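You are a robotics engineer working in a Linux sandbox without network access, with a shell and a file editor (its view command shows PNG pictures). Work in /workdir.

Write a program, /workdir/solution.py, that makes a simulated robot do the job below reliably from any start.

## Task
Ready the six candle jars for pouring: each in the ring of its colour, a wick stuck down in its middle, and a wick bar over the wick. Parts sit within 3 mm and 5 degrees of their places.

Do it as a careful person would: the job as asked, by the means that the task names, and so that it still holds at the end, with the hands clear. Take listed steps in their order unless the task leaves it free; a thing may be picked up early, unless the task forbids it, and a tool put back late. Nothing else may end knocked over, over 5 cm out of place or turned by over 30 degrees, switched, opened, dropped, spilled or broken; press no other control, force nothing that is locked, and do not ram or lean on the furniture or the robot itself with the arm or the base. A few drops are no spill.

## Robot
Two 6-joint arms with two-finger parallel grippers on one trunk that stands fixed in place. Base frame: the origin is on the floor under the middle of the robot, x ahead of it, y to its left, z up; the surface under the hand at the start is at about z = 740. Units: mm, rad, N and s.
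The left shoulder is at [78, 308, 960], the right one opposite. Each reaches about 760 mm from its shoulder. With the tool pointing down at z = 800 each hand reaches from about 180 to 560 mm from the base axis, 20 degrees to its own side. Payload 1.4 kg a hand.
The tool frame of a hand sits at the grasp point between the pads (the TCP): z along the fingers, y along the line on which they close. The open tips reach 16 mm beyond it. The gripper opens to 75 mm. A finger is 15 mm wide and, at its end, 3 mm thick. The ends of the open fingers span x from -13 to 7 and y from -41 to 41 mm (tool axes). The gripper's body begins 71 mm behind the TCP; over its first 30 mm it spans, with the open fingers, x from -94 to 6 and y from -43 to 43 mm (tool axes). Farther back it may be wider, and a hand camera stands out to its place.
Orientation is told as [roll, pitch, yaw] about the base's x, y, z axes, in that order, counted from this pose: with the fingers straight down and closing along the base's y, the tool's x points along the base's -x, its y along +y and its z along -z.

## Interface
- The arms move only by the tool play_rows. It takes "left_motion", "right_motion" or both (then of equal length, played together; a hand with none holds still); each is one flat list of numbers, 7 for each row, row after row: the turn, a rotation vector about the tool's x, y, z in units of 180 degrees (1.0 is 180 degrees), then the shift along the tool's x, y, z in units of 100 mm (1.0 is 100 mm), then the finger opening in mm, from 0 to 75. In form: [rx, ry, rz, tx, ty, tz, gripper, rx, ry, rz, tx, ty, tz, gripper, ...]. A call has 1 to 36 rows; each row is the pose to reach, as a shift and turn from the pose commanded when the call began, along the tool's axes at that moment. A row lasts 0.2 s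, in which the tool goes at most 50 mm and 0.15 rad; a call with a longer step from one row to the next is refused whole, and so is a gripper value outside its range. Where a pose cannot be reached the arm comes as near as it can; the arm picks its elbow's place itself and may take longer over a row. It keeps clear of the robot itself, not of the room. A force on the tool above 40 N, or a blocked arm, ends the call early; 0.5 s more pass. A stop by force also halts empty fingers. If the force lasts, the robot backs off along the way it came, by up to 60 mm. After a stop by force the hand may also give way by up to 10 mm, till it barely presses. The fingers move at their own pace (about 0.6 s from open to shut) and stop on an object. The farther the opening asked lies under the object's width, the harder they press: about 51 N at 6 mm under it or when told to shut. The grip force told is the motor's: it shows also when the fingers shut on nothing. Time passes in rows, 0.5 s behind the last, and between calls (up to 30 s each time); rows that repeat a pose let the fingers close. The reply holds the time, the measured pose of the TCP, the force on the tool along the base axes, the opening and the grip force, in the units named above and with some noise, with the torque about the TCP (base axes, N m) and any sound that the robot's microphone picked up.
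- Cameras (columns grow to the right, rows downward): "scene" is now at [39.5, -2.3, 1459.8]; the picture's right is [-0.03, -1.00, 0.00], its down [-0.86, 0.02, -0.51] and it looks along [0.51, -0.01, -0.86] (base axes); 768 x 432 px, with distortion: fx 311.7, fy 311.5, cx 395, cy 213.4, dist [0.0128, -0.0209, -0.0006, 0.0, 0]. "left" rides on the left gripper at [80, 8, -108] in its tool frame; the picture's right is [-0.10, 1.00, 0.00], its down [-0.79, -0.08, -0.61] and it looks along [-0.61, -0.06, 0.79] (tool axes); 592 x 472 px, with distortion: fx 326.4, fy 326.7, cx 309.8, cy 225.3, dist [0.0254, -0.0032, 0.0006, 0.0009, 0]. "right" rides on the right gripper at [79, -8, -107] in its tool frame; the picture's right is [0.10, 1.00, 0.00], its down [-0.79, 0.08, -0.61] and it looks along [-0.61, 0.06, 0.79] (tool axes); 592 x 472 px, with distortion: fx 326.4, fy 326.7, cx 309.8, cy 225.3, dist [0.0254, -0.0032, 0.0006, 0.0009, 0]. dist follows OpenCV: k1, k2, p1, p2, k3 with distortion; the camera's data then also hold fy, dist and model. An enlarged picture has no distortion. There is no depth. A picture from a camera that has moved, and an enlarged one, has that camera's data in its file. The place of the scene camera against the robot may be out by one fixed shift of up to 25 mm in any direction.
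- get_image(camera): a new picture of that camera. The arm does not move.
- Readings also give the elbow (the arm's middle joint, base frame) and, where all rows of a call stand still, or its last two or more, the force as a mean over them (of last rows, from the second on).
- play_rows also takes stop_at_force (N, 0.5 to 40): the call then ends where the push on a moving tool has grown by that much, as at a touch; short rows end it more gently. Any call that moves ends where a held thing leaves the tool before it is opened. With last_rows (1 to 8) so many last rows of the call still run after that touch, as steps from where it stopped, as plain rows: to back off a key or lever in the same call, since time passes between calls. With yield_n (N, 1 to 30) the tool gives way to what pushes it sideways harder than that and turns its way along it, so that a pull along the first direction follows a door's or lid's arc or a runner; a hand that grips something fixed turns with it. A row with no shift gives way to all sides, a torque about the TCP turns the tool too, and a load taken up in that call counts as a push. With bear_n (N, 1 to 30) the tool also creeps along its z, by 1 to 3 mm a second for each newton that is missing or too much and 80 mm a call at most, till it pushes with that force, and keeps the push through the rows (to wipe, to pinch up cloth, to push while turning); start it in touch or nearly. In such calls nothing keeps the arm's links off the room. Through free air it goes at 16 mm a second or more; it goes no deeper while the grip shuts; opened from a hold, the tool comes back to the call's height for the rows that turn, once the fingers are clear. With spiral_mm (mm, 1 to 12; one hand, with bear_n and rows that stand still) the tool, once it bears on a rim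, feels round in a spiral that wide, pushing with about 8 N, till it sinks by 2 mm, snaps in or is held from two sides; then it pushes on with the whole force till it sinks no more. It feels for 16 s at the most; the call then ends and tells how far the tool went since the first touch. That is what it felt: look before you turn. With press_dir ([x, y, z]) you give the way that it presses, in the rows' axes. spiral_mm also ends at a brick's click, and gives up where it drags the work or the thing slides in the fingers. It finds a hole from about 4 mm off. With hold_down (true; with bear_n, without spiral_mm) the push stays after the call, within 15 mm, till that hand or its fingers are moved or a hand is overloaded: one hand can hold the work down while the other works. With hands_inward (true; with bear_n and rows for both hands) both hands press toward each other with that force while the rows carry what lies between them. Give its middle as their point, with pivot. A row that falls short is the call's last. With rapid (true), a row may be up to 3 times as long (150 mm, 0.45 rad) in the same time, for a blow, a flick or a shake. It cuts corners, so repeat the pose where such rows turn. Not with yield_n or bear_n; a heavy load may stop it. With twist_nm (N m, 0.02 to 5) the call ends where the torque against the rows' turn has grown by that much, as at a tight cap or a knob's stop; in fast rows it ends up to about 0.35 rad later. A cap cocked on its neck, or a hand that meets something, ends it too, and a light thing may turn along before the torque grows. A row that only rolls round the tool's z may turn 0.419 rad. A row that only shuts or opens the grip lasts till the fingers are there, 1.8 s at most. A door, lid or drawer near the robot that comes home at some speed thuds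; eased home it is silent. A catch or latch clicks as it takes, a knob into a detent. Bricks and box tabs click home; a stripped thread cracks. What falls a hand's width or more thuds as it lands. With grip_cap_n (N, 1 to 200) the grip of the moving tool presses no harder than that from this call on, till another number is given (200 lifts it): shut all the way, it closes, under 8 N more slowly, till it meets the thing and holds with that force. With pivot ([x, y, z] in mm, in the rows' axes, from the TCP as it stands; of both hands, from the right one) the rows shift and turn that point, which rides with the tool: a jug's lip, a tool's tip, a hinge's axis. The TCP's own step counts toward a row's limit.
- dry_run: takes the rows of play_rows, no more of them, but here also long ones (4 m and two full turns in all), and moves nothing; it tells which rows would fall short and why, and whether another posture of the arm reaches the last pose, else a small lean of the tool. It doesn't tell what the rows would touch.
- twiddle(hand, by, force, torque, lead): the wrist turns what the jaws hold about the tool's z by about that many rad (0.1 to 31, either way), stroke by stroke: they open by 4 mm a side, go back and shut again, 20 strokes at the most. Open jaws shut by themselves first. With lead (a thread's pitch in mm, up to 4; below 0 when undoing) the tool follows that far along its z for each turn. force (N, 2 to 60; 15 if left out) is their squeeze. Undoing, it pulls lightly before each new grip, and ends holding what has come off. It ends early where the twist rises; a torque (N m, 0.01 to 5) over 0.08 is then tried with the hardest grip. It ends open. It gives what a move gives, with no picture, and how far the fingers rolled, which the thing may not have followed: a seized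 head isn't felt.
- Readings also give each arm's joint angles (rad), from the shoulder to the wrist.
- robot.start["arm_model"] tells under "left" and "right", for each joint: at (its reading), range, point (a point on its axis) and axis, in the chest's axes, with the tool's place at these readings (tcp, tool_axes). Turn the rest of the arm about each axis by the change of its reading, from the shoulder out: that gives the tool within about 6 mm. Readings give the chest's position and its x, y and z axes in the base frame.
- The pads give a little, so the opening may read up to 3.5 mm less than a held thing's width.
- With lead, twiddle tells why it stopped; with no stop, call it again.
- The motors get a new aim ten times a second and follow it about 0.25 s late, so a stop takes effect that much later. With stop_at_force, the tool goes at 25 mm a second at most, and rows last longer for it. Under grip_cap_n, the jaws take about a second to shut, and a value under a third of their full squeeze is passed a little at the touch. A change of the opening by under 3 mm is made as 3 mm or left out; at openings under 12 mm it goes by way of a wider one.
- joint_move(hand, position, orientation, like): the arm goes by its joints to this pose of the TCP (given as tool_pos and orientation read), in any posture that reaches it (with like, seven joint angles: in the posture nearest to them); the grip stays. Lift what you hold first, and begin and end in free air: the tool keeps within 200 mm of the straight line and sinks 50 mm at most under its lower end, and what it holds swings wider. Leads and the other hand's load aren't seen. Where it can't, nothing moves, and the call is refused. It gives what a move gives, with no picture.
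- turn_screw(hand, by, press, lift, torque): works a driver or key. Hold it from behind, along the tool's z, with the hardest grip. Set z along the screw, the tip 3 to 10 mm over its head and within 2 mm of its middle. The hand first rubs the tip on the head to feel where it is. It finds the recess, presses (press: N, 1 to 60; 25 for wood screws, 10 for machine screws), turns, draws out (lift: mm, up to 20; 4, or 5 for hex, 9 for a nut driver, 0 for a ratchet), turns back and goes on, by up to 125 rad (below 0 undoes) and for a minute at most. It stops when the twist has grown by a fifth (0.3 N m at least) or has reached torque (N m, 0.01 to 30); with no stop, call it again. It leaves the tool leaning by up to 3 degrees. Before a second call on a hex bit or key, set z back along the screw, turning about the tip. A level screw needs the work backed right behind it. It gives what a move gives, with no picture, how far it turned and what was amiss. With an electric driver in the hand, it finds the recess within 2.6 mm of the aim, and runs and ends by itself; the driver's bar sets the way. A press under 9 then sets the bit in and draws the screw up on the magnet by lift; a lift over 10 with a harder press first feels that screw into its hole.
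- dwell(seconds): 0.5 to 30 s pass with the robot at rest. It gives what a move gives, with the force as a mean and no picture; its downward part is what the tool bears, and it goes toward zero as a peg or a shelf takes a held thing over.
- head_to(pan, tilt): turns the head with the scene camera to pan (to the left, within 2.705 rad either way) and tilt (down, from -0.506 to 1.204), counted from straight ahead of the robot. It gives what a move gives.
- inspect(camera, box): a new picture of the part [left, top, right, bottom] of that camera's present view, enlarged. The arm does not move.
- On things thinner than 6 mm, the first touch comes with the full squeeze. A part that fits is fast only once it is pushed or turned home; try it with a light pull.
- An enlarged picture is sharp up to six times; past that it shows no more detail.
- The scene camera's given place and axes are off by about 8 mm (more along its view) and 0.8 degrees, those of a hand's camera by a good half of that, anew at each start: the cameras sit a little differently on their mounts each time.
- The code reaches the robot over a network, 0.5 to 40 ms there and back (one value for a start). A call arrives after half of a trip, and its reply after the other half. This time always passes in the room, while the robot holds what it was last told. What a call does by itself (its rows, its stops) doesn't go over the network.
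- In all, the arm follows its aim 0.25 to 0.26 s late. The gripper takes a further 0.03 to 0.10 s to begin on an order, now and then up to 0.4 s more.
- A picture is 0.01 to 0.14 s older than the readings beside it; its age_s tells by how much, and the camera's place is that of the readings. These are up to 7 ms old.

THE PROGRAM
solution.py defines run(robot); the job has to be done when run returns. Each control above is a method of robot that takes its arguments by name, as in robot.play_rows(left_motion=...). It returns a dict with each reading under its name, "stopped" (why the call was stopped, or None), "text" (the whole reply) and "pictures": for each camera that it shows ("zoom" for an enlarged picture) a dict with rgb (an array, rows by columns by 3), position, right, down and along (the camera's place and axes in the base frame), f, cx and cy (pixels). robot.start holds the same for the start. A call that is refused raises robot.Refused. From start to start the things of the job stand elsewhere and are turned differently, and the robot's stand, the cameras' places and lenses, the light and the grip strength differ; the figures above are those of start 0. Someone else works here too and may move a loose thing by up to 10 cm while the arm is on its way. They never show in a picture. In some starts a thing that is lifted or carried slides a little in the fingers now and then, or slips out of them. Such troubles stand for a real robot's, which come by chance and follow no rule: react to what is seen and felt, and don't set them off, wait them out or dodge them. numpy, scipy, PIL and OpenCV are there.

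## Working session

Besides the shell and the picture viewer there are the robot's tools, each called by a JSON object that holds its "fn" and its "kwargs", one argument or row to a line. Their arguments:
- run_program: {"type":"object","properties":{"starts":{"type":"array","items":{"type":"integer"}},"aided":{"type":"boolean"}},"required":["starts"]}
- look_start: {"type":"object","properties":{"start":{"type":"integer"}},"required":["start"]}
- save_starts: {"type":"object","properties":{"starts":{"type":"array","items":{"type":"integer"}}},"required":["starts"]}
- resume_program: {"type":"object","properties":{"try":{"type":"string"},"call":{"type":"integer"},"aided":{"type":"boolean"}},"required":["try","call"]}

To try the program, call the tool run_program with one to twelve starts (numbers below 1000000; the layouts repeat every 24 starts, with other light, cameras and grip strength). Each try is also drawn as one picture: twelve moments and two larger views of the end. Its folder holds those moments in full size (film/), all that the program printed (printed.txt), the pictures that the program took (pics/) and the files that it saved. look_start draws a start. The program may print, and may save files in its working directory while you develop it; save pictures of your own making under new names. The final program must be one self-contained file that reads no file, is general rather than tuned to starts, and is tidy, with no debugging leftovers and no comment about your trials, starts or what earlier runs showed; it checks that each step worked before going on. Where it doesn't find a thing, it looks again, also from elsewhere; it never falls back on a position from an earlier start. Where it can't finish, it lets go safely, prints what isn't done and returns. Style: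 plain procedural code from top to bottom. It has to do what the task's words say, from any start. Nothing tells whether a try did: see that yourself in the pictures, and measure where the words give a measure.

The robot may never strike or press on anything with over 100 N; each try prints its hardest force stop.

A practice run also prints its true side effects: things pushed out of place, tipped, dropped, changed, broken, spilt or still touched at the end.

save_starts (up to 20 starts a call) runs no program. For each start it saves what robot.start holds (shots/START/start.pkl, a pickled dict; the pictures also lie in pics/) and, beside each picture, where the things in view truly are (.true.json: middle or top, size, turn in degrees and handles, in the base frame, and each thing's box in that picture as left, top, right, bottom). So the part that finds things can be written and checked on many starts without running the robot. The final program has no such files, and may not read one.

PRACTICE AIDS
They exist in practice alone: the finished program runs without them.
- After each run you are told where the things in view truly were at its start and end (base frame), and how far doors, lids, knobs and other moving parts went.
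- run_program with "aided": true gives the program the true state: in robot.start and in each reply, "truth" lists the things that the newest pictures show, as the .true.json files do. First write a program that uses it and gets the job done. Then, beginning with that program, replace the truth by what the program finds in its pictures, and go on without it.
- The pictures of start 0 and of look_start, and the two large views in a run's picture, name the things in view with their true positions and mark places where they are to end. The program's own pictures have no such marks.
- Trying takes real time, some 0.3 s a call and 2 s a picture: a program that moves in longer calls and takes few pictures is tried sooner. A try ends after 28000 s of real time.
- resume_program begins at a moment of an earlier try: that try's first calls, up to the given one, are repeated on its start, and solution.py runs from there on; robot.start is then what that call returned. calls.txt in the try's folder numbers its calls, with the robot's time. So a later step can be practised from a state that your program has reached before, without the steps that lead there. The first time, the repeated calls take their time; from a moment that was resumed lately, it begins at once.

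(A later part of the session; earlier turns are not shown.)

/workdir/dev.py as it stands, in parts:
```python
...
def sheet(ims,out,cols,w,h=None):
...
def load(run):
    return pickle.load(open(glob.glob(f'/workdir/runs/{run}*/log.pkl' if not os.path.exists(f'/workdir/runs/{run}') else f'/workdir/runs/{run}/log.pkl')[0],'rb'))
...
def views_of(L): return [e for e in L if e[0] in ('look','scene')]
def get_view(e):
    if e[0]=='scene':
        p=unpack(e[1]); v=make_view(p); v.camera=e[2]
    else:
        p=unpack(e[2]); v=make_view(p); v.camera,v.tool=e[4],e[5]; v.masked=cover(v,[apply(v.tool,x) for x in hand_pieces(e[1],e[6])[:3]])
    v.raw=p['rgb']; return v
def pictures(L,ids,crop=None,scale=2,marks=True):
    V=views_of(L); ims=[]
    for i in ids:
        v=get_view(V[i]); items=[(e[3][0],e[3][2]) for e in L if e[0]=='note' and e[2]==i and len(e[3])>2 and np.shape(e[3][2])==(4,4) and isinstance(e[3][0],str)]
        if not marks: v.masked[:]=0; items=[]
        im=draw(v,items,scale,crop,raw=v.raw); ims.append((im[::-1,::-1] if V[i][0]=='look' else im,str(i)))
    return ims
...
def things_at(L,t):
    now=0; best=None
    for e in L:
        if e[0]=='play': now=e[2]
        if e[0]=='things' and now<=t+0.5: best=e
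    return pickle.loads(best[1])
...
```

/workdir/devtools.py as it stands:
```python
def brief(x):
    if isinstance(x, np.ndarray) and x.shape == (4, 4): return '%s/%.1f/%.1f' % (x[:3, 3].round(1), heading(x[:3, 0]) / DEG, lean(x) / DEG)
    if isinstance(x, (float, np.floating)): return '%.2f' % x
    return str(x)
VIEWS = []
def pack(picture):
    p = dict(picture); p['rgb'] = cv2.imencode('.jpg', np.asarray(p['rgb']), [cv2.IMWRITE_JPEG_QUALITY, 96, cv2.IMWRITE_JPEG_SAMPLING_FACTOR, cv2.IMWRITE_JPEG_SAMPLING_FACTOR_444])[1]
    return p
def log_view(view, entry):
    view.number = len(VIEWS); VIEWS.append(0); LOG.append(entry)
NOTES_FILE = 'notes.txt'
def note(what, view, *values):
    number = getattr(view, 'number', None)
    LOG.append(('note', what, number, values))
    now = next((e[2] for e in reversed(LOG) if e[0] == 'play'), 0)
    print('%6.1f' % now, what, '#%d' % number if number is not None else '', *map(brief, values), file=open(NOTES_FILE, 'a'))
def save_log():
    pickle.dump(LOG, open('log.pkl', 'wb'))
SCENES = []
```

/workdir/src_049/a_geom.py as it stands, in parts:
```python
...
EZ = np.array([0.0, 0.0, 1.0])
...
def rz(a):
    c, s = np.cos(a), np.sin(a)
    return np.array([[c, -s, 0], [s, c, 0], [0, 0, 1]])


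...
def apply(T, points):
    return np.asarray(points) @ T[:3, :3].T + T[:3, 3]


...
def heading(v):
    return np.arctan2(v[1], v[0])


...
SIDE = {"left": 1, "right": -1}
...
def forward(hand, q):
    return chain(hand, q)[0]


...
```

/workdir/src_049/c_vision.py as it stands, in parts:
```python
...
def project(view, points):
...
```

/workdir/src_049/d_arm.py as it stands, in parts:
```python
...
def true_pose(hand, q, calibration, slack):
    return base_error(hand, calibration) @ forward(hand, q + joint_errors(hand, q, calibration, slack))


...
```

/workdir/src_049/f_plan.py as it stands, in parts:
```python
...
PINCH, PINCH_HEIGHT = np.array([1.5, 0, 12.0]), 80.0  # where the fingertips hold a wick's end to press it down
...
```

```bash
cd /workdir && cat > t77.py <<'E'
from dev import *
np.set_printoptions(precision=1,suppress=True,linewidth=220,sign=' ',floatmode='fixed')
rows=[]
for f in sorted(glob.glob('runs/048_start*/log.pkl')):
    L=pickle.load(open(f,'rb')); plays=[]; cur=None; looks=[]
    for e in L:
        if e[0]=='play': plays.append(e)
        if e[0]=='look': looks.append(e)
        if e[0]!='note': continue
        if e[1]=='TRIAL': cur=dict(run=f.split('/')[1][9:],ring=e[3][0],var=e[3][1],was=e[3][2])
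        if e[1]=='PRESSED' and cur: cur['p']=e[3]; cur['plays']=plays[-4:]; cur['looks']=looks[-3:]
        if e[1]=='RESULT' and cur: cur['res']=e[3][0]; cur['ba']=e[3][1:]; rows.append(cur); cur=None
out=[]
for x in rows:
    if 'p' not in x: print('control',x['run'],x['var'],x['res'],x['ba']); continue
    h=x['plays'][0][1]; P=[apply(forward(h,p[4]),PINCH) for p in x['plays']]; T=forward(h,x['plays'][1][4]); R=rz(heading(-T[:3,0]))
    d=(P[2]-P[1])@R; c=(P[1]-P[0])@R; r=(P[3]-P[2])@R
    out.append((-d[2],'%3s r%d %s %s was%d'%(x['run'],x['ring'],x['var'],'S' if x['res'] else 'f',x['was']),'felt %4.1f'%x['p'][3],'read',d,'cam',x['p'][4],'close',c,'release',r,'roll %.2f'%x['p'][5]))
for o in sorted(out,key=lambda o:o[0]): print(*o[1:])
E
python3 t77.py
```

```text
control 10 False False (array([ 0.0, -1.0,  0.0]), array([-9.0, 10.0,  0.0]))
control 5 False True (array([ 0.0,  0.0,  0.0]), array([ 0.0,  0.0,  0.0]))
control 6 False False (array([ 3.0,  5.0,  0.0]), array([-10.0,  -9.0,   0.0]))
  8 r4 (5.0, 0, 2) S was1 felt  4.6 read [-0.6  0.4 -0.3] cam [ 0.4  0.3  0.5] close [ 0.3 -0.1  0.3] release [-0.7 -0.0 -3.2] roll 0.03
  8 r4 (5.0, 1, 4) S was1 felt  7.0 read [-1.0  0.0 -0.3] cam [-0.2 -0.1  0.3] close [-0.0 -0.2 -0.1] release [-0.6  0.4 -1.6] roll 0.18
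  8 r4 (5.0, 0, 4) f was0 felt  4.3 read [-0.9  0.5 -0.3] cam [ 0.2 -0.4  0.2] close [ 0.7 -0.2  0.2] release [-1.4  0.3 -2.1] roll 0.09
  8 r4 (3.0, 1, 2) S was1 felt  3.9 read [-0.6 -0.2 -0.4] cam [-0.0 -0.1 -0.1] close [ 0.1  0.0  0.1] release [-3.1 -0.1 -3.8] roll 0.10
  8 r4 (5.0, 1, 2) S was1 felt  8.2 read [-0.6  0.4 -0.6] cam [ 0.5  0.0 -0.1] close [ 0.2 -0.1  0.1] release [-0.0 -0.2 -0.1] roll 0.05
  8 r4 (8.0, 0, 4) S was1 felt  6.8 read [-1.0  0.3 -0.6] cam [-0.1  0.2  0.3] close [ 0.0 -0.1  0.0] release [-3.8 -0.2 -7.4] roll -0.03
  8 r4 (8.0, 0, 2) S was0 felt  8.4 read [-0.9  0.6 -0.7] cam [ 0.1  0.1  0.2] close [ 0.4 -0.1  0.2] release [-0.4 -0.1 -1.9] roll 0.03
  8 r4 (6.5, 1, 2) S was1 felt 10.1 read [-0.9 -0.1 -0.7] cam [-0.0 -0.5  0.1] close [-0.0 -0.1  0.1] release [-1.4  0.4 -2.2] roll -0.14
  2 r4 (5.0, 0, 2) f was0 felt  3.7 read [-0.7  0.1 -0.7] cam [-0.7 -0.9 -0.2] close [-0.1 -0.4 -0.0] release [-1.0  0.6 -1.0] roll 0.05
  2 r4 (3.0, 1, 2) f was0 felt  3.8 read [-1.0 -0.1 -0.7] cam [-0.8 -0.1  0.1] close [-0.1  0.3  0.0] release [-2.1 -0.2 -2.0] roll 0.02
  8 r4 (8.0, 1, 4) S was1 felt  8.9 read [-0.9  0.2 -0.7] cam [ 0.3 -0.0  0.0] close [ 0.1 -0.0  0.0] release [ -6.7  -0.9 -10.0] roll 0.13
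  8 r4 (8.0, 1, 2) S was0 felt  9.0 read [-0.9  0.1 -0.8] cam [ 0.4 -0.1  0.2] close [ 0.2  0.1  0.1] release [ -4.5   0.6 -10.6] roll -0.01
  6 r3 (5.0, 0, 2) S was1 felt  4.3 read [-0.6  0.2 -1.0] cam [ 0.1 -0.0 -0.1] close [ 0.0  0.0  0.1] release [-1.9  0.0 -2.4] roll -0.07
 10 r4 (5.0, 0, 2) f was1 felt  3.4 read [-1.0 -0.2 -1.0] cam [ 0.1 -0.1 -0.0] close [ 0.1 -0.4 -0.0] release [-0.5 -0.3 -0.0] roll 0.14
  2 r4 (6.5, 1, 2) S was0 felt  9.5 read [-1.3  0.1 -1.0] cam [-0.4  0.1  0.3] close [ 0.1 -0.0  0.1] release [-2.1  0.1 -3.1] roll 0.03
  2 r4 (5.0, 0, 4) f was1 felt  0.8 read [-1.4 -0.1 -1.0] cam [-0.9 -0.4 -0.4] close [ 0.5 -0.2  0.2] release [-3.1  0.0 -3.2] roll -0.11
 10 r4 (3.0, 1, 2) S was0 felt  4.2 read [-0.7 -0.5 -1.1] cam [ 0.2 -0.2 -0.2] close [ 0.1 -0.2  0.2] release [-0.1 -0.5  0.9] roll 0.08
  2 r4 (8.0, 0, 2) S was1 felt  7.2 read [-1.4  0.3 -1.1] cam [-0.4  0.1 -0.3] close [ 0.1 -0.4  0.1] release [-3.5  0.3 -4.0] roll 0.10
  2 r4 (5.0, 1, 4) f was1 felt  6.1 read [-0.8 -0.3 -1.2] cam [-0.0 -0.1 -0.5] close [ 0.0  0.1  0.0] release [-2.7  0.1 -1.0] roll -0.11
  5 r1 (5.0, 0, 4) S was0 felt  4.8 read [-0.6  0.1 -1.2] cam [ 0.2 -0.2  0.2] close [-0.0 -0.2  0.0] release [-4.6  0.9 -5.9] roll 0.07
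  6 r3 (5.0, 0, 4) S was0 felt  4.5 read [-0.8 -0.3 -1.2] cam [ 0.0 -0.2 -0.1] close [-0.0  0.2 -0.1] release [-2.8  1.1 -3.0] roll -0.18
  6 r3 (3.0, 1, 2) S was0 felt  5.2 read [-0.8 -0.6 -1.3] cam [-0.1 -0.2 -0.1] close [ 0.3 -0.3  0.3] release [ 0.9  0.5 -0.3] roll -0.01
  6 r3 (5.0, 1, 2) S was0 felt  6.7 read [-1.1 -0.5 -1.3] cam [ 0.2 -0.0  0.0] close [ 0.2  0.1 -0.2] release [-2.5 -0.8 -4.5] roll -0.11
  6 r3 (5.0, 1, 4) S was0 felt  6.8 read [-0.9 -0.1 -1.3] cam [ 0.2 -0.1 -0.0] close [ 0.1 -0.3  0.0] release [-2.5  1.5 -4.2] roll -0.13
 19 r0 (5.0, 0, 4) S was0 felt  4.4 read [-0.8  0.4 -1.3] cam [-0.3 -0.1  0.4] close [-0.0  0.0 -0.1] release [-4.3  0.2 -4.9] roll -0.02
  2 r4 (5.0, 1, 2) f was0 felt 11.4 read [-1.5 -0.2 -1.3] cam [ 0.5 -0.3 -0.3] close [ 1.1 -0.1  0.2] release [-1.5 -0.5 -5.0] roll -0.03
 10 r4 (5.0, 0, 4) f was1 felt  4.1 read [-2.0 -0.0 -1.3] cam [-0.9 -0.1 -0.1] close [ 0.4 -0.3  0.4] release [-3.4  0.7 -4.4] roll 0.13
  2 r4 (8.0, 0, 4) f was0 felt  3.7 read [-1.5  0.0 -1.4] cam [-0.5 -0.1 -0.5] close [-0.0  0.1 -0.0] release [-4.2  0.5 -2.5] roll 0.08
 10 r4 (5.0, 1, 2) S was1 felt  5.9 read [-0.6  0.8 -1.5] cam [ 0.4  0.3 -0.0] close [ 0.0  0.6 -0.3] release [-1.3  0.0 -0.5] roll 0.02
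 10 r4 (5.0, 1, 4) S was1 felt  7.4 read [-0.6  0.8 -1.5] cam [ 0.2 -0.1 -0.2] close [ 0.1 -0.1  0.0] release [-3.0  0.8 -2.4] roll -0.08
 19 r0 (5.0, 0, 2) S was1 felt  3.6 read [-0.8 -0.6 -1.5] cam [-0.2 -0.0  0.1] close [-0.2  0.7 -0.7] release [-3.0  0.4 -1.8] roll 0.08
  5 r1 (5.0, 0, 2) S was0 felt  2.3 read [-1.0  0.1 -1.5] cam [ 0.2  0.2 -0.1] close [ 0.1  0.0 -0.2] release [-2.2 -0.8 -0.7] roll -0.07
  2 r4 (8.0, 1, 4) S was0 felt 11.2 read [-1.6 -0.5 -1.5] cam [-0.5 -0.1 -0.4] close [ 0.0  0.6  0.1] release [-5.4  0.0 -8.0] roll 0.02
  5 r1 (3.0, 1, 2) f was0 felt  5.2 read [-1.7  0.2 -1.5] cam [ 0.5  0.3  0.4] close [ 1.8  0.0  0.7] release [-1.1 -0.2 -1.9] roll 0.08
 19 r0 (3.0, 1, 2) f was0 felt  5.1 read [-0.2 -0.5 -1.6] cam [ 0.8  0.2 -0.2] close [ 0.8  0.5 -0.2] release [ 0.0 -0.3  1.2] roll 0.34
 10 r4 (6.5, 1, 2) S was1 felt  8.7 read [-1.0 -0.1 -1.6] cam [-0.2 -0.1  0.3] close [-0.0 -0.2 -0.0] release [-1.9 -0.8 -0.2] roll 0.02
  6 r3 (6.5, 1, 2) S was1 felt  9.6 read [-1.6 -0.5 -1.6] cam [-0.1 -0.2 -0.2] close [-0.0  0.2 -0.0] release [-5.4 -0.6 -5.7] roll 0.17
 10 r4 (8.0, 0, 4) f was0 felt  6.6 read [-1.3  0.4 -1.6] cam [-0.0  0.5  0.2] close [ 0.2  0.3  0.0] release [-2.5  0.4 -1.1] roll 0.05
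  6 r3 (8.0, 0, 2) S was1 felt  7.6 read [-1.4 -0.4 -1.7] cam [-0.3 -0.0 -0.3] close [ 0.0  0.0  0.1] release [-0.8 -1.2  0.4] roll 0.07
  2 r4 (8.0, 1, 2) f was0 felt  7.0 read [-1.2 -0.4 -1.7] cam [-0.3 -0.5  0.0] close [ 0.1  0.0  0.1] release [-3.1 -0.3 -3.6] roll -0.00
  6 r3 (8.0, 0, 4) S was1 felt  6.9 read [-1.3  0.0 -1.8] cam [ 0.1  0.1 -0.2] close [-0.1 -1.3 -0.2] release [-4.3  0.4 -5.1] roll 0.15
  3 r0 (8.0, 0, 4) S was0 felt  8.0 read [-1.0  0.4 -1.8] cam [-0.3  0.0 -0.0] close [ 0.1 -0.3 -0.1] release [-5.5  0.7 -8.3] roll 0.13
 10 r4 (8.0, 0, 2) S was1 felt  6.7 read [-1.3  0.6 -1.8] cam [ 0.7 -0.2 -0.2] close [ 1.0 -0.6  0.2] release [-3.1 -0.0 -0.9] roll 0.04
  1 r0 (3.0, 1, 2) f was1 felt  3.8 read [-2.6 -0.7 -1.9] cam [-1.3 -0.3  0.1] close [ 0.8 -0.2  0.3] release [-1.0  0.8  1.0] roll -0.17
 10 r4 (8.0, 1, 2) S was0 felt 10.1 read [-1.3  1.0 -1.9] cam [-0.5 -0.3 -0.0] close [-0.2  0.0 -0.4] release [ -7.8   0.2 -10.3] roll -0.36
  4 r0 (3.0, 1, 2) S was0 felt  5.8 read [-0.3 -0.8 -1.9] cam [-0.0 -0.1 -0.1] close [ 0.1  0.0  0.1] release [-0.1  0.7  0.8] roll -0.27
  5 r1 (5.0, 1, 4) f was1 felt  6.7 read [-1.3  0.3 -1.9] cam [-0.4  0.5 -0.3] close [ 0.1 -0.2  0.2] release [-3.1  0.6 -4.9] roll -0.05
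  5 r1 (5.0, 1, 2) f was0 felt  5.3 read [-1.2  0.9 -1.9] cam [-0.3  0.5 -0.1] close [ 0.0  0.1 -0.0] release [-2.3 -1.7 -1.3] roll -0.04
  6 r3 (8.0, 1, 4) S was1 felt  9.6 read [-2.0 -0.7 -1.9] cam [ 0.3 -0.5  0.4] close [ 1.1 -0.4  0.3] release [ -6.4   0.8 -13.6] roll -0.09
  6 r3 (8.0, 1, 2) S was1 felt 10.1 read [-1.8 -0.4 -2.0] cam [ 0.1  0.3  0.0] close [ 0.1  0.2 -0.3] release [-3.3 -0.7 -8.2] roll 0.14
  4 r0 (5.0, 0, 4) f was1 felt  3.2 read [-1.2  0.8 -2.0] cam [-1.0  0.5 -0.1] close [-0.0 -1.3 -0.5] release [-4.2 -0.3 -6.3] roll 0.14
 10 r4 (8.0, 1, 4) S was0 felt  9.5 read [-1.5  0.8 -2.1] cam [ 0.0 -0.1 -0.1] close [ 0.1  0.2  0.2] release [-3.2  0.1 -3.2] roll 0.02
  7 r2 (5.0, 0, 4) f was0 felt  3.8 read [-1.2  0.1 -2.1] cam [-0.8 -0.1 -0.3] close [-0.1  0.1 -0.0] release [-3.2 -0.4 -2.5] roll 0.16
  4 r0 (5.0, 0, 2) S was0 felt  5.0 read [-1.0  0.4 -2.1] cam [-0.0  0.3 -0.1] close [ 0.0 -0.1 -0.1] release [-4.2 -0.0 -3.5] roll -0.05
  5 r1 (6.5, 1, 2) f was0 felt  7.4 read [-1.2  0.3 -2.3] cam [-0.2  0.3 -0.1] close [ 0.1  0.4  0.1] release [-4.9 -0.3 -9.4] roll 0.11
  5 r1 (8.0, 0, 4) S was1 felt  7.9 read [-1.5  0.6 -2.3] cam [-0.2  0.6  0.2] close [-0.1  0.1  0.3] release [-2.4 -0.1 -2.8] roll -0.07
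 19 r0 (5.0, 1, 2) f was0 felt  6.7 read [-1.2  0.4 -2.4] cam [-0.5  0.2 -0.1] close [-0.1 -0.4 -0.1] release [-3.2 -0.7 -5.3] roll 0.02
  5 r1 (8.0, 0, 2) S was1 felt  7.4 read [-1.5  0.3 -2.4] cam [ 0.6 -0.0  0.5] close [ 1.1 -0.4  0.7] release [-1.9 -0.7 -0.3] roll -0.00
 19 r0 (8.0, 0, 4) S was0 felt  6.5 read [-1.3  0.2 -2.5] cam [-0.1  0.1  0.0] close [ 0.1  0.1  0.2] release [-1.8 -0.4  0.5] roll 0.11
 19 r0 (8.0, 0, 2) S was1 felt  7.1 read [-1.4 -0.5 -2.7] cam [ 1.4 -0.2 -0.0] close [ 2.0  0.9  0.3] release [-2.0 -0.6 -1.8] roll -0.15
  1 r0 (5.0, 1, 4) S was0 felt  4.9 read [-1.1 -0.5 -2.7] cam [ 0.2  0.2 -0.4] close [ 0.1  0.0  0.2] release [-2.8  0.9 -1.2] roll 0.06
 19 r0 (5.0, 1, 4) f was0 felt  5.4 read [-1.1 -0.2 -2.7] cam [-0.3  0.4 -0.2] close [ 0.3  0.2  0.3] release [ 0.5  1.0 -3.0] roll 0.12
  7 r2 (5.0, 1, 4) f was1 felt  6.4 read [-0.8 -0.4 -2.8] cam [ 0.0  0.0 -0.1] close [ 0.2  0.1  0.1] release [-1.9 -0.8 -1.0] roll 0.16
  1 r0 (8.0, 0, 4) S was0 felt  6.2 read [-0.9 -1.3 -2.9] cam [ 0.0  0.1 -0.3] close [-0.3  0.3 -0.2] release [-5.3 -0.6 -8.5] roll -0.01
  4 r0 (5.0, 1, 4) f was0 felt  5.5 read [-1.3 -0.7 -3.0] cam [-0.4 -1.1 -0.1] close [ 1.0 -0.6  0.1] release [-3.7  0.6 -3.5] roll -0.03
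  4 r0 (5.0, 1, 2) S was1 felt  7.1 read [-1.3 -0.2 -3.1] cam [-0.6  0.2 -0.2] close [-0.0 -0.1 -0.0] release [-2.2  0.9 -0.3] roll 0.10
 19 r0 (8.0, 1, 4) S was0 felt  9.0 read [-1.2 -0.9 -3.1] cam [ 0.0  0.1  0.3] close [ 0.1  0.1  0.1] release [-5.2  1.0 -9.5] roll 0.17
  5 r1 (8.0, 1, 2) S was0 felt  9.6 read [-2.0  0.8 -3.1] cam [ 0.5 -0.1 -0.2] close [ 1.1 -0.4  0.3] release [-4.2  0.5 -4.2] roll -0.04
 19 r0 (6.5, 1, 2) f was0 felt  9.2 read [-1.9  0.7 -3.2] cam [-1.2 -0.2 -0.4] close [ 0.0 -0.3  0.3] release [-1.2 -1.5  0.3] roll -0.10
  5 r1 (8.0, 1, 4) f was1 felt  8.3 read [-1.5 -0.1 -3.2] cam [ 1.3  0.3  0.3] close [ 1.4  0.3  0.3] release [-4.9  0.6 -9.5] roll -0.04
 19 r0 (8.0, 1, 2) S was0 felt  7.6 read [-1.8  0.3 -3.3] cam [-0.3 -0.1 -0.4] close [-0.2 -0.6  0.1] release [-0.0  0.8 -1.3] roll 0.03
  4 r0 (6.5, 1, 2) S was0 felt  7.5 read [-1.2  0.4 -3.4] cam [-0.4  0.4  0.0] close [ 0.1  0.3  0.1] release [-0.8 -0.8 -0.4] roll -0.06
  4 r0 (8.0, 0, 4) S was0 felt  6.3 read [-1.5 -0.3 -3.4] cam [ 0.7 -0.3 -0.2] close [ 1.0 -0.3  0.2] release [-4.3  0.7 -9.8] roll -0.35
  4 r0 (8.0, 0, 2) f was1 felt  7.8 read [-1.4 -0.7 -3.4] cam [ 0.1 -0.5  0.4] close [ 0.5 -0.0  0.3] release [-2.4 -0.1 -5.4] roll -0.33
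  1 r0 (8.0, 1, 2) S was1 felt  9.9 read [-1.5 -1.2 -3.5] cam [-0.5  0.6 -0.2] close [ 0.0 -0.1  0.3] release [-4.3  1.2 -2.8] roll 0.11
  4 r0 (8.0, 1, 2) S was1 felt 10.2 read [-1.4  0.4 -4.4] cam [ 0.1  0.0 -0.1] close [ 0.1  0.5 -0.2] release [-3.2 -1.5 -3.8] roll -0.01
  7 r2 (8.0, 1, 2) S was0 felt  9.1 read [-2.1 -0.4 -4.5] cam [-0.1  0.4 -0.3] close [ 0.8  0.4  0.2] release [-2.8  0.6 -2.9] roll -0.18
```

```bash
cd /workdir && cat >> t77.py <<'E'
print()
tab={}
for x in rows:
    if 'p' in x:
        d=np.hypot(*x['p'][4][:2]); b=x['ba'][0]
        if b is None: continue
        tab.setdefault((round(float(np.hypot(*b[:2])),1)),[]).append(('S' if x['res'] else 'f')+('' if d<0.5 else "'")+('w' if x['was'] else ''))
for k in sorted(tab): print(k,' '.join(sorted(tab[k])))
print([ (x['run'],x['ba']) for x in rows if not x['res']])
E
python3 t77.py | tail -12 | sed 's/array//g' | cut -c1-1800
```

```text
1.4 S S S S' Sw Sw Sw Sw Sw f' f' f'w f'w fw
2.0 S S'w Sw f' f'
2.2 S S S'w Sw Sw f' f' f'w
2.8 S S'w Sw Sw f' f' f' fw
3.0 S'w f'
3.2 S S'w f'w f'w
3.6 S Sw Sw Sw
4.2 S'w Sw f'w
5.0 Sw
5.1 fw
6.4 f'w
[('1', (([-1.0,  1.0,  0.0]), ([  1.0,  13.0,   0.0]))), ('10', (([ 1.0,  1.0,  0.0]), ([-8.0, 10.0,  0.0]))), ('10', (([-1.0,  2.0,  0.0]), ([-9.0, 10.0,  0.0]))), ('10', (([ 1.0,  0.0,  0.0]), ([-9.0, 11.0,  0.0]))), ('10', (([ 0.0, -1.0,  0.0]), ([-9.0, 10.0,  0.0]))), ('19', (([ 2.0, -2.0,  0.0]), ([  1.0,  14.0,   0.0]))), ('19', (([-1.0, -1.0,  0.0]), ([  3.0,  13.0,   0.0]))), ('19', (([ 0.0, -2.0,  0.0]), ([  2.0,  13.0,   0.0]))), ('19', (([ 0.0, -3.0,  0.0]), ([  2.0,  14.0,   0.0]))), ('2', (([-1.0, -2.0,  0.0]), ([  7.0,  11.0,   0.0]))), ('2', (([-5.0, -4.0,  0.0]), ([  3.0,  13.0,   0.0]))), ('2', (([-2.0, -2.0,  0.0]), ([  6.0,  12.0,   0.0]))), ('2', (([-2.0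, -2.0,  0.0]), ([  6.0,  12.0,   0.0]))), ('2', (([-1.0, -1.0,  0.0]), ([  5.0,  13.0,   0.0]))), ('2', (([-1.0, -2.0,  0.0]), ([  6.0,  12.0,   0.0]))), ('2', (([ 0.0, -2.0,  0.0]), ([  7.0,  12.0,   0.0]))), ('4', (([ 1.0,  0.0,  0.0]), ([-11.0,  -9.0,   0.0]))), ('4', (([ 3.0,  1.0,  0.0]), ([  1.0,  13.0,   0.0]))), ('4', (([ 3.0,  3.0,  0.0]), ([-13.0,  -1.0,   0.0]))), ('5', (([-3.0, -1.0,  0.0]), ([  5.0,  12.0,   0.0]))), ('5', (([ 1.0,  0.0,  0.0]), ([  5.0,  12.0,   0.0]))), ('5', (([-1.0,  0.0,  0.0]), ([  5.0,  12.0,   0.0]))), ('5', (([ 1.0, -1.0,  0.0]), ([  3.0,  13.0,   0.0]))), ('5', (([ 0.0, -1.0,  0.0]), ([  6.0,  13.0,   0.0]))), ('6', (([ 3.0,  5.0,  0.0]), ([-10.0,  -9.0,   0.0]))), ('7', (([-2.0,  2.0,  0.0]), ([-4.0, 13.0,  0.0]))), ('7', (([-1.0,  5.0,  0.0]), ([-3.0, 13.0,  0.0]))), ('8', (([ 1.0,  0.0,  0.0]), ([  5.0,  12.0,   0.0])))]
```

```bash
cd /workdir && cat > t78.py <<'E'
from dev import *
ims=[]
for f in sorted(glob.glob('runs/051_start*/log.pkl'))[1:7]+['runs/049_start%d/log.pkl'%k for k in (0,1,9,13,14,17,18,22)]:
    L=pickle.load(open(f,'rb')); V=views_of(L); got=[]
    for e in L:
        if e[0]=='note' and e[1]=='seat' and e[3][0] in('wick','wick end') and V[e[2]][0]=='look':
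            v=V[e[2]]; T=e[3][2]
            if abs(v[6]-18)<1.5 and np.linalg.norm(apply(v[5],PINCH)-apply(T,80*EZ))<14: got.append((e,v))
    for e,v in ([got[1]] if '051' in f else [got[len(got)//5],got[-3],got[-8]][:2]) if len(got)>8 else []:
        view=get_view(v); c=project(view,apply(e[3][2],84*EZ)).astype(int)
        im=view.raw[c[1]-45:c[1]+35,c[0]-35:c[0]+35,::-1][::-1,::-1]
        ims.append((cv2.resize(im,None,fx=4,fy=4,interpolation=cv2.INTER_NEAREST),f.split('/')[1]))
sheet(ims[:18],'v/a.png',6,270,310)
E
python3 t78.py
```

```text
(no output)
```

View /workdir/v/a.png

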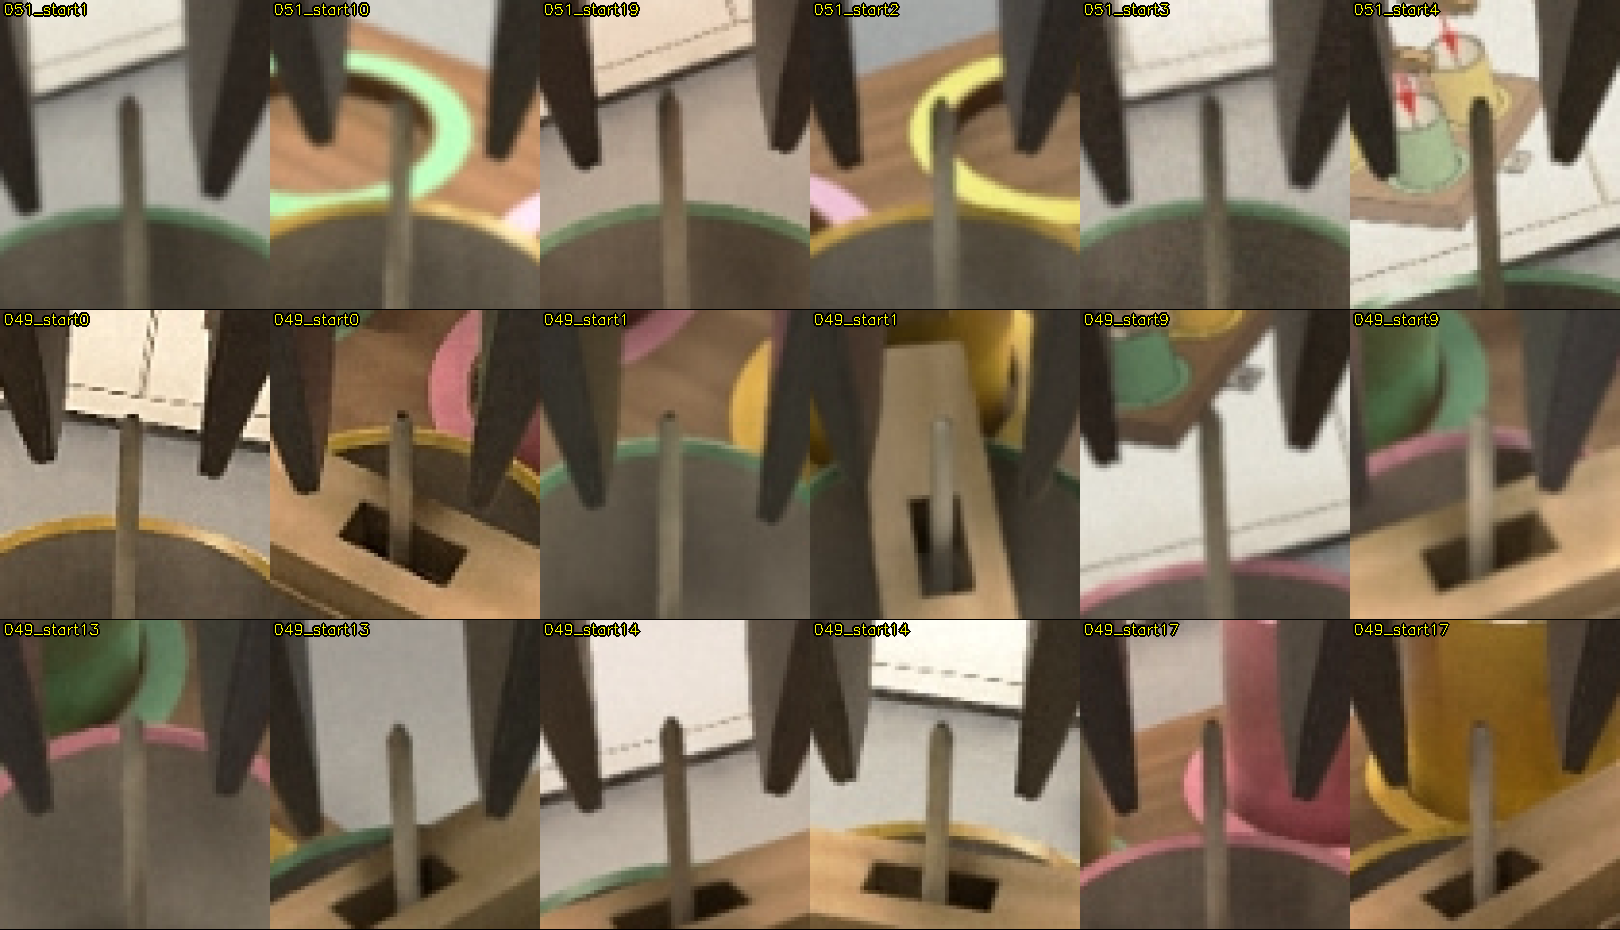

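```bash
cd /workdir && cat > t79.py <<'E'
from dev import *
best=[]
for run in ('051_start4','049_start9','051_start1'):
    L=load(run); V=views_of(L); b=things_at(L,1e9)[1]; P=b[:3,3]+[225,-90,150]
    for i,e in enumerate(V):
        if e[0]=='look':
            v=(P-e[4][:3,3])@e[4][:3,:3]
            if v[2]>0 and abs(v[0]/v[2])<0.6 and -0.2<v[1]/v[2]<0.62: best.append((np.linalg.norm(v),run,i))
best.sort(); print(best[:5])
ims=[]
for d,run,i in best[:40:20]:
    ims+=pictures(load(run),[i],marks=False)
sheet(ims,'v/a.png',2,800,640)
E
python3 t79.py; ls v pics | head -30
```

```text
[(np.float64(288.36483138125976), '049_start9', 89), (np.float64(295.65714291173316), '049_start9', 233), (np.float64(296.244699398604), '049_start9', 87), (np.float64(296.4746489977239), '049_start9', 129), (np.float64(297.609832949113), '049_start9', 131)]
pics:

v:
006_start0.pkl
006_start24.pkl
a.png
b.png
cmds.pkl
layouts.pkl
m0.png
m1.png
m2.png
m3.png
rows.pkl
wickcases.pkl
```

View /workdir/v/a.png

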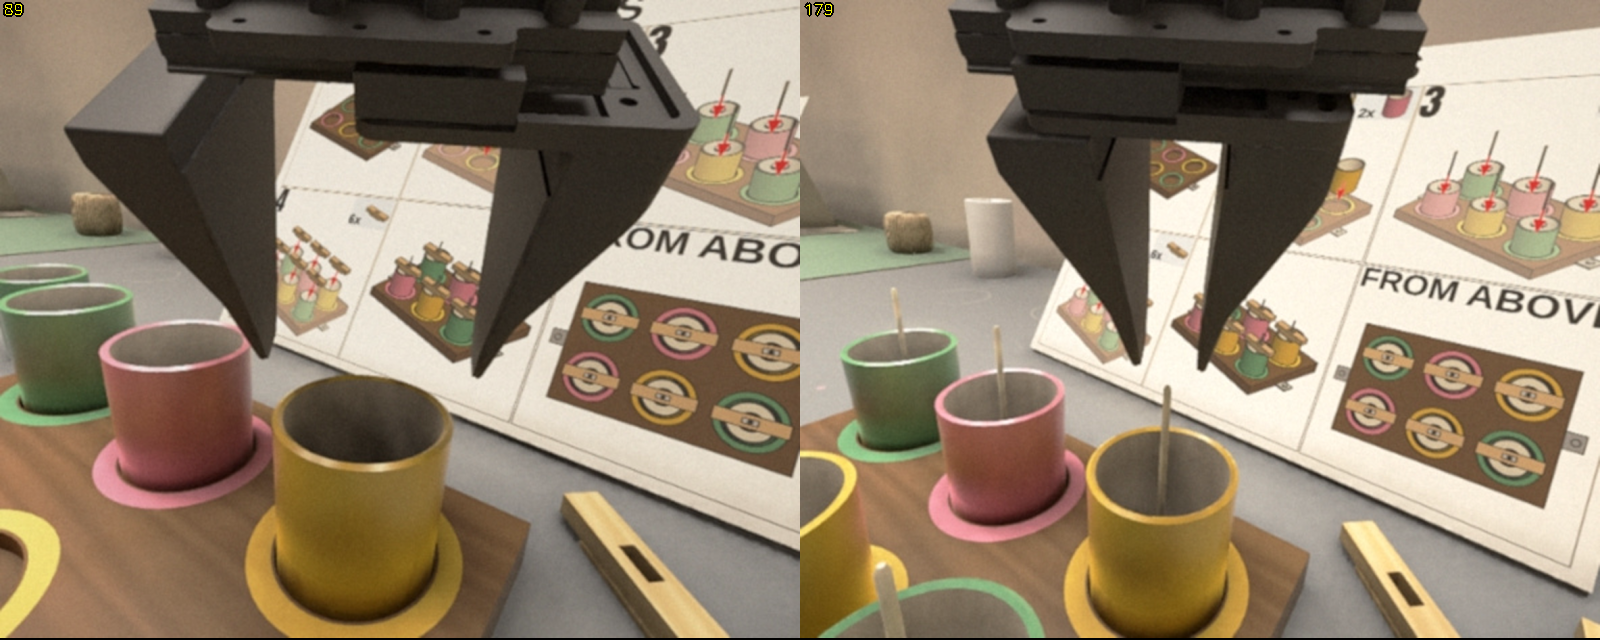

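```bash
cd /workdir && cat > t80.py <<'E'
from dev import *
np.set_printoptions(precision=1,suppress=True,linewidth=220,sign=' ',floatmode='fixed')
def trace(run,t0,t1,point=PINCH):
    L=load(run); t=0; cals=None
    for e in L:
        if e[0]=='things': cals=dict(zip(SIDE,pickle.loads(e[1])[4]))
    for e in L:
        if e[0]=='play':
            t=e[2]
            if t0<=t<=t1:
                c=cals[e[1]]; print('%.1f'%t,e[1][0],'at',apply(true_pose(e[1],e[4],c,0),point),'cmd',apply(true_pose(e[1],e[3],c,0),point),'lead',((e[3]-e[4])*1e3).round().astype(int),'F',e[5],'w',e[6],(e[7] or '')[:60])
        elif e[0]=='note' and t0<=t<=t1 and e[1] not in('seat','measure','held','board','perch'): print('    ',e[1],e[2],*[brief(x) for x in e[3]][:6])
if __name__=='__main__': trace(sys.argv[1],float(sys.argv[2]),float(sys.argv[3]))
E
grep -n SETBACK runs/051_start4/notes.txt runs/051_start1/notes.txt | cut -c1-130; python3 - <<'E'
import re
from t80 import *
for run in ('051_start4','051_start1'):
    for l in open('runs/%s/notes.txt'%run):
        if 'SETBACK' in l and 'where' not in l:
            t=float(l.split()[0]); print('=====',run,t); trace(run,t-9,t+1)
E
```

```text
runs/051_start4/notes.txt:23: 100.2 SETBACK  the jar is not where it was
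runs/051_start4/notes.txt:29: 130.9 SETBACK  stopped in row 6 (left hand): the held thing left the tool; the commanded pose is now
runs/051_start4/notes.txt:108: 298.1 SETBACK  stopped in row 2 (left hand): the force on the tool passed its limit at 40 N (the re
runs/051_start1/notes.txt:114: 295.3 SETBACK  the fingers do not hold the wick
===== 051_start4 130.9
124.0 l at [ 574.4  295.1  779.1] cmd [ 570.8  293.8  771.0] lead [-4 15  7 -8  3 -1] F [ 1.2  0.2  1.8] w 75.0 
125.0 l at [ 576.7  294.2  780.9] cmd [ 579.9  293.1  782.2] lead [ -2   3  -4 -10  -1  -1] F [-1.2  0.2 -0.2] w 75.0 
125.7 l at [ 576.9  295.8  781.0] cmd [ 580.4  296.8  783.0] lead [ -1   1  -4 -10   7  -1] F [-1.5 -0.7  0.3] w 75.0 
127.0 l at [ 573.0  296.1  771.2] cmd [ 572.4  295.5  766.0] lead [-2 14 -5 -1  1 -1] F [-0.2 -0.6  1.2] w 75.0 
     reached None [-0.6  0.2 -0.5]
128.6 l at [ 573.1  296.0  771.3] cmd [ 572.4  295.5  766.0] lead [-1 14 -5 -1  1 -1] F [-1.9  0.7  1.7] w 54.0 
     grip None jar [ 26.0   0.0  32.4] 54.00
130.9 l at [ 578.9  296.1  823.8] cmd [ 583.2  295.8  834.8] lead [ -1 -18 -10   7   0  -1] F [-0.9 -0.3 -0.3] w 0.0 stopped in row 6 (left hand): the held thing left the tool; 
     SETBACK None stopped in row 6 (left hand): the held thing left the tool; the commanded pose is now the measured one
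===== 051_start4 298.1
289.6 l at [ 628.6   12.8  846.4] cmd [ 631.1   11.9  849.9] lead [  0  -4   1 -11   1   1] F [-3.9  2.4 -1.8] w 17.4 
290.7 l at [ 629.6   11.8  845.1] cmd [ 627.1   14.2  833.5] lead [ 2 20 -4  9  0  3] F [-1.6  2.0  1.0] w 17.4 
291.6 l at [ 629.4   11.8  846.3] cmd [ 630.8   11.8  848.2] lead [ 1 -4  4 -9  0 -1] F [-4.5  2.2 -0.5] w 17.4 
293.9 l at [ 629.5   11.7  846.6] cmd [ 630.8   11.8  848.2] lead [ 1 -4  4 -9 -1  0] F [ 0.1  0.3 -0.4] w 1.5 
296.2 l at [ 626.3   12.1  841.2] cmd [ 567.6   43.7  759.5] lead [   3   87   59  151    0    0] F [ 5.5 -2.1 12.3] w 1.3 
298.1 l at [ 612.7   20.1  820.3] cmd [ 627.5   12.0  844.3] lead [  0 -21 -19 -41  -1   1] F [ 0.5  0.6  0.9] w 18.3 stopped in row 2 (left hand): the force on the tool passed i
     SETBACK None stopped in row 2 (left hand): the force on the tool passed its limit at 40 N (the readings are from after the stop); the commanded pose is now the measured one
===== 051_start1 295.3
288.1 l at [ 556.7   82.4  830.2] cmd [ 557.3   78.3  836.7] lead [ -5 -12  -2  -2  -3   3] F [-6.2  1.9 -1.0] w 18.5 
     PRESS2 None 8 9.80 [-0.1  0.3 -0.0] [-1.5 -0.5  0.5] 0.03 [-0.9  1.4  9.5 -6.1 -2.6 -0.1]
289.2 l at [ 560.1   81.0  843.5] cmd [ 564.9   79.6  859.6] lead [  5 -22 -16   7 -11  -6] F [-0.1 -0.4 -2.3] w 18.5 
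     STAND None [ 5.1  1.4  0.0  0.0  0.0 -2.0  0.0  0.0] [-0.5 -1.4  0.0] -0.41
291.3 l at [ 563.9   78.3  844.4] cmd [ 564.8   79.4  848.4] lead [ 2 -8  1  2  4  9] F [ 2.3 -0.6  0.4] w 18.5 
292.1 l at [ 561.4   77.4  844.0] cmd [ 560.3   78.7  846.7] lead [ 2 -6  0 10 -2  3] F [ 6.0 -3.0  0.1] w 18.5 
293.2 l at [ 561.0   77.2  842.3] cmd [ 559.6   77.5  835.2] lead [ 0 16 -4  3 -3  0] F [-5.8  2.6 -0.3] w 18.5 
294.1 l at [ 564.3   76.0  848.6] cmd [ 561.5   76.1  845.8] lead [ -1 -10  29 -17  -2   0] F [ 4.4 -2.3  1.4] w 18.5 
295.3 l at [ 564.3   75.9  848.5] cmd [ 561.5   76.1  845.8] lead [ -1  -9  27 -16  -2   0] F [-1.4  1.1 -0.5] w 0.0 
     SETBACK None the fingers do not hold the wick
```

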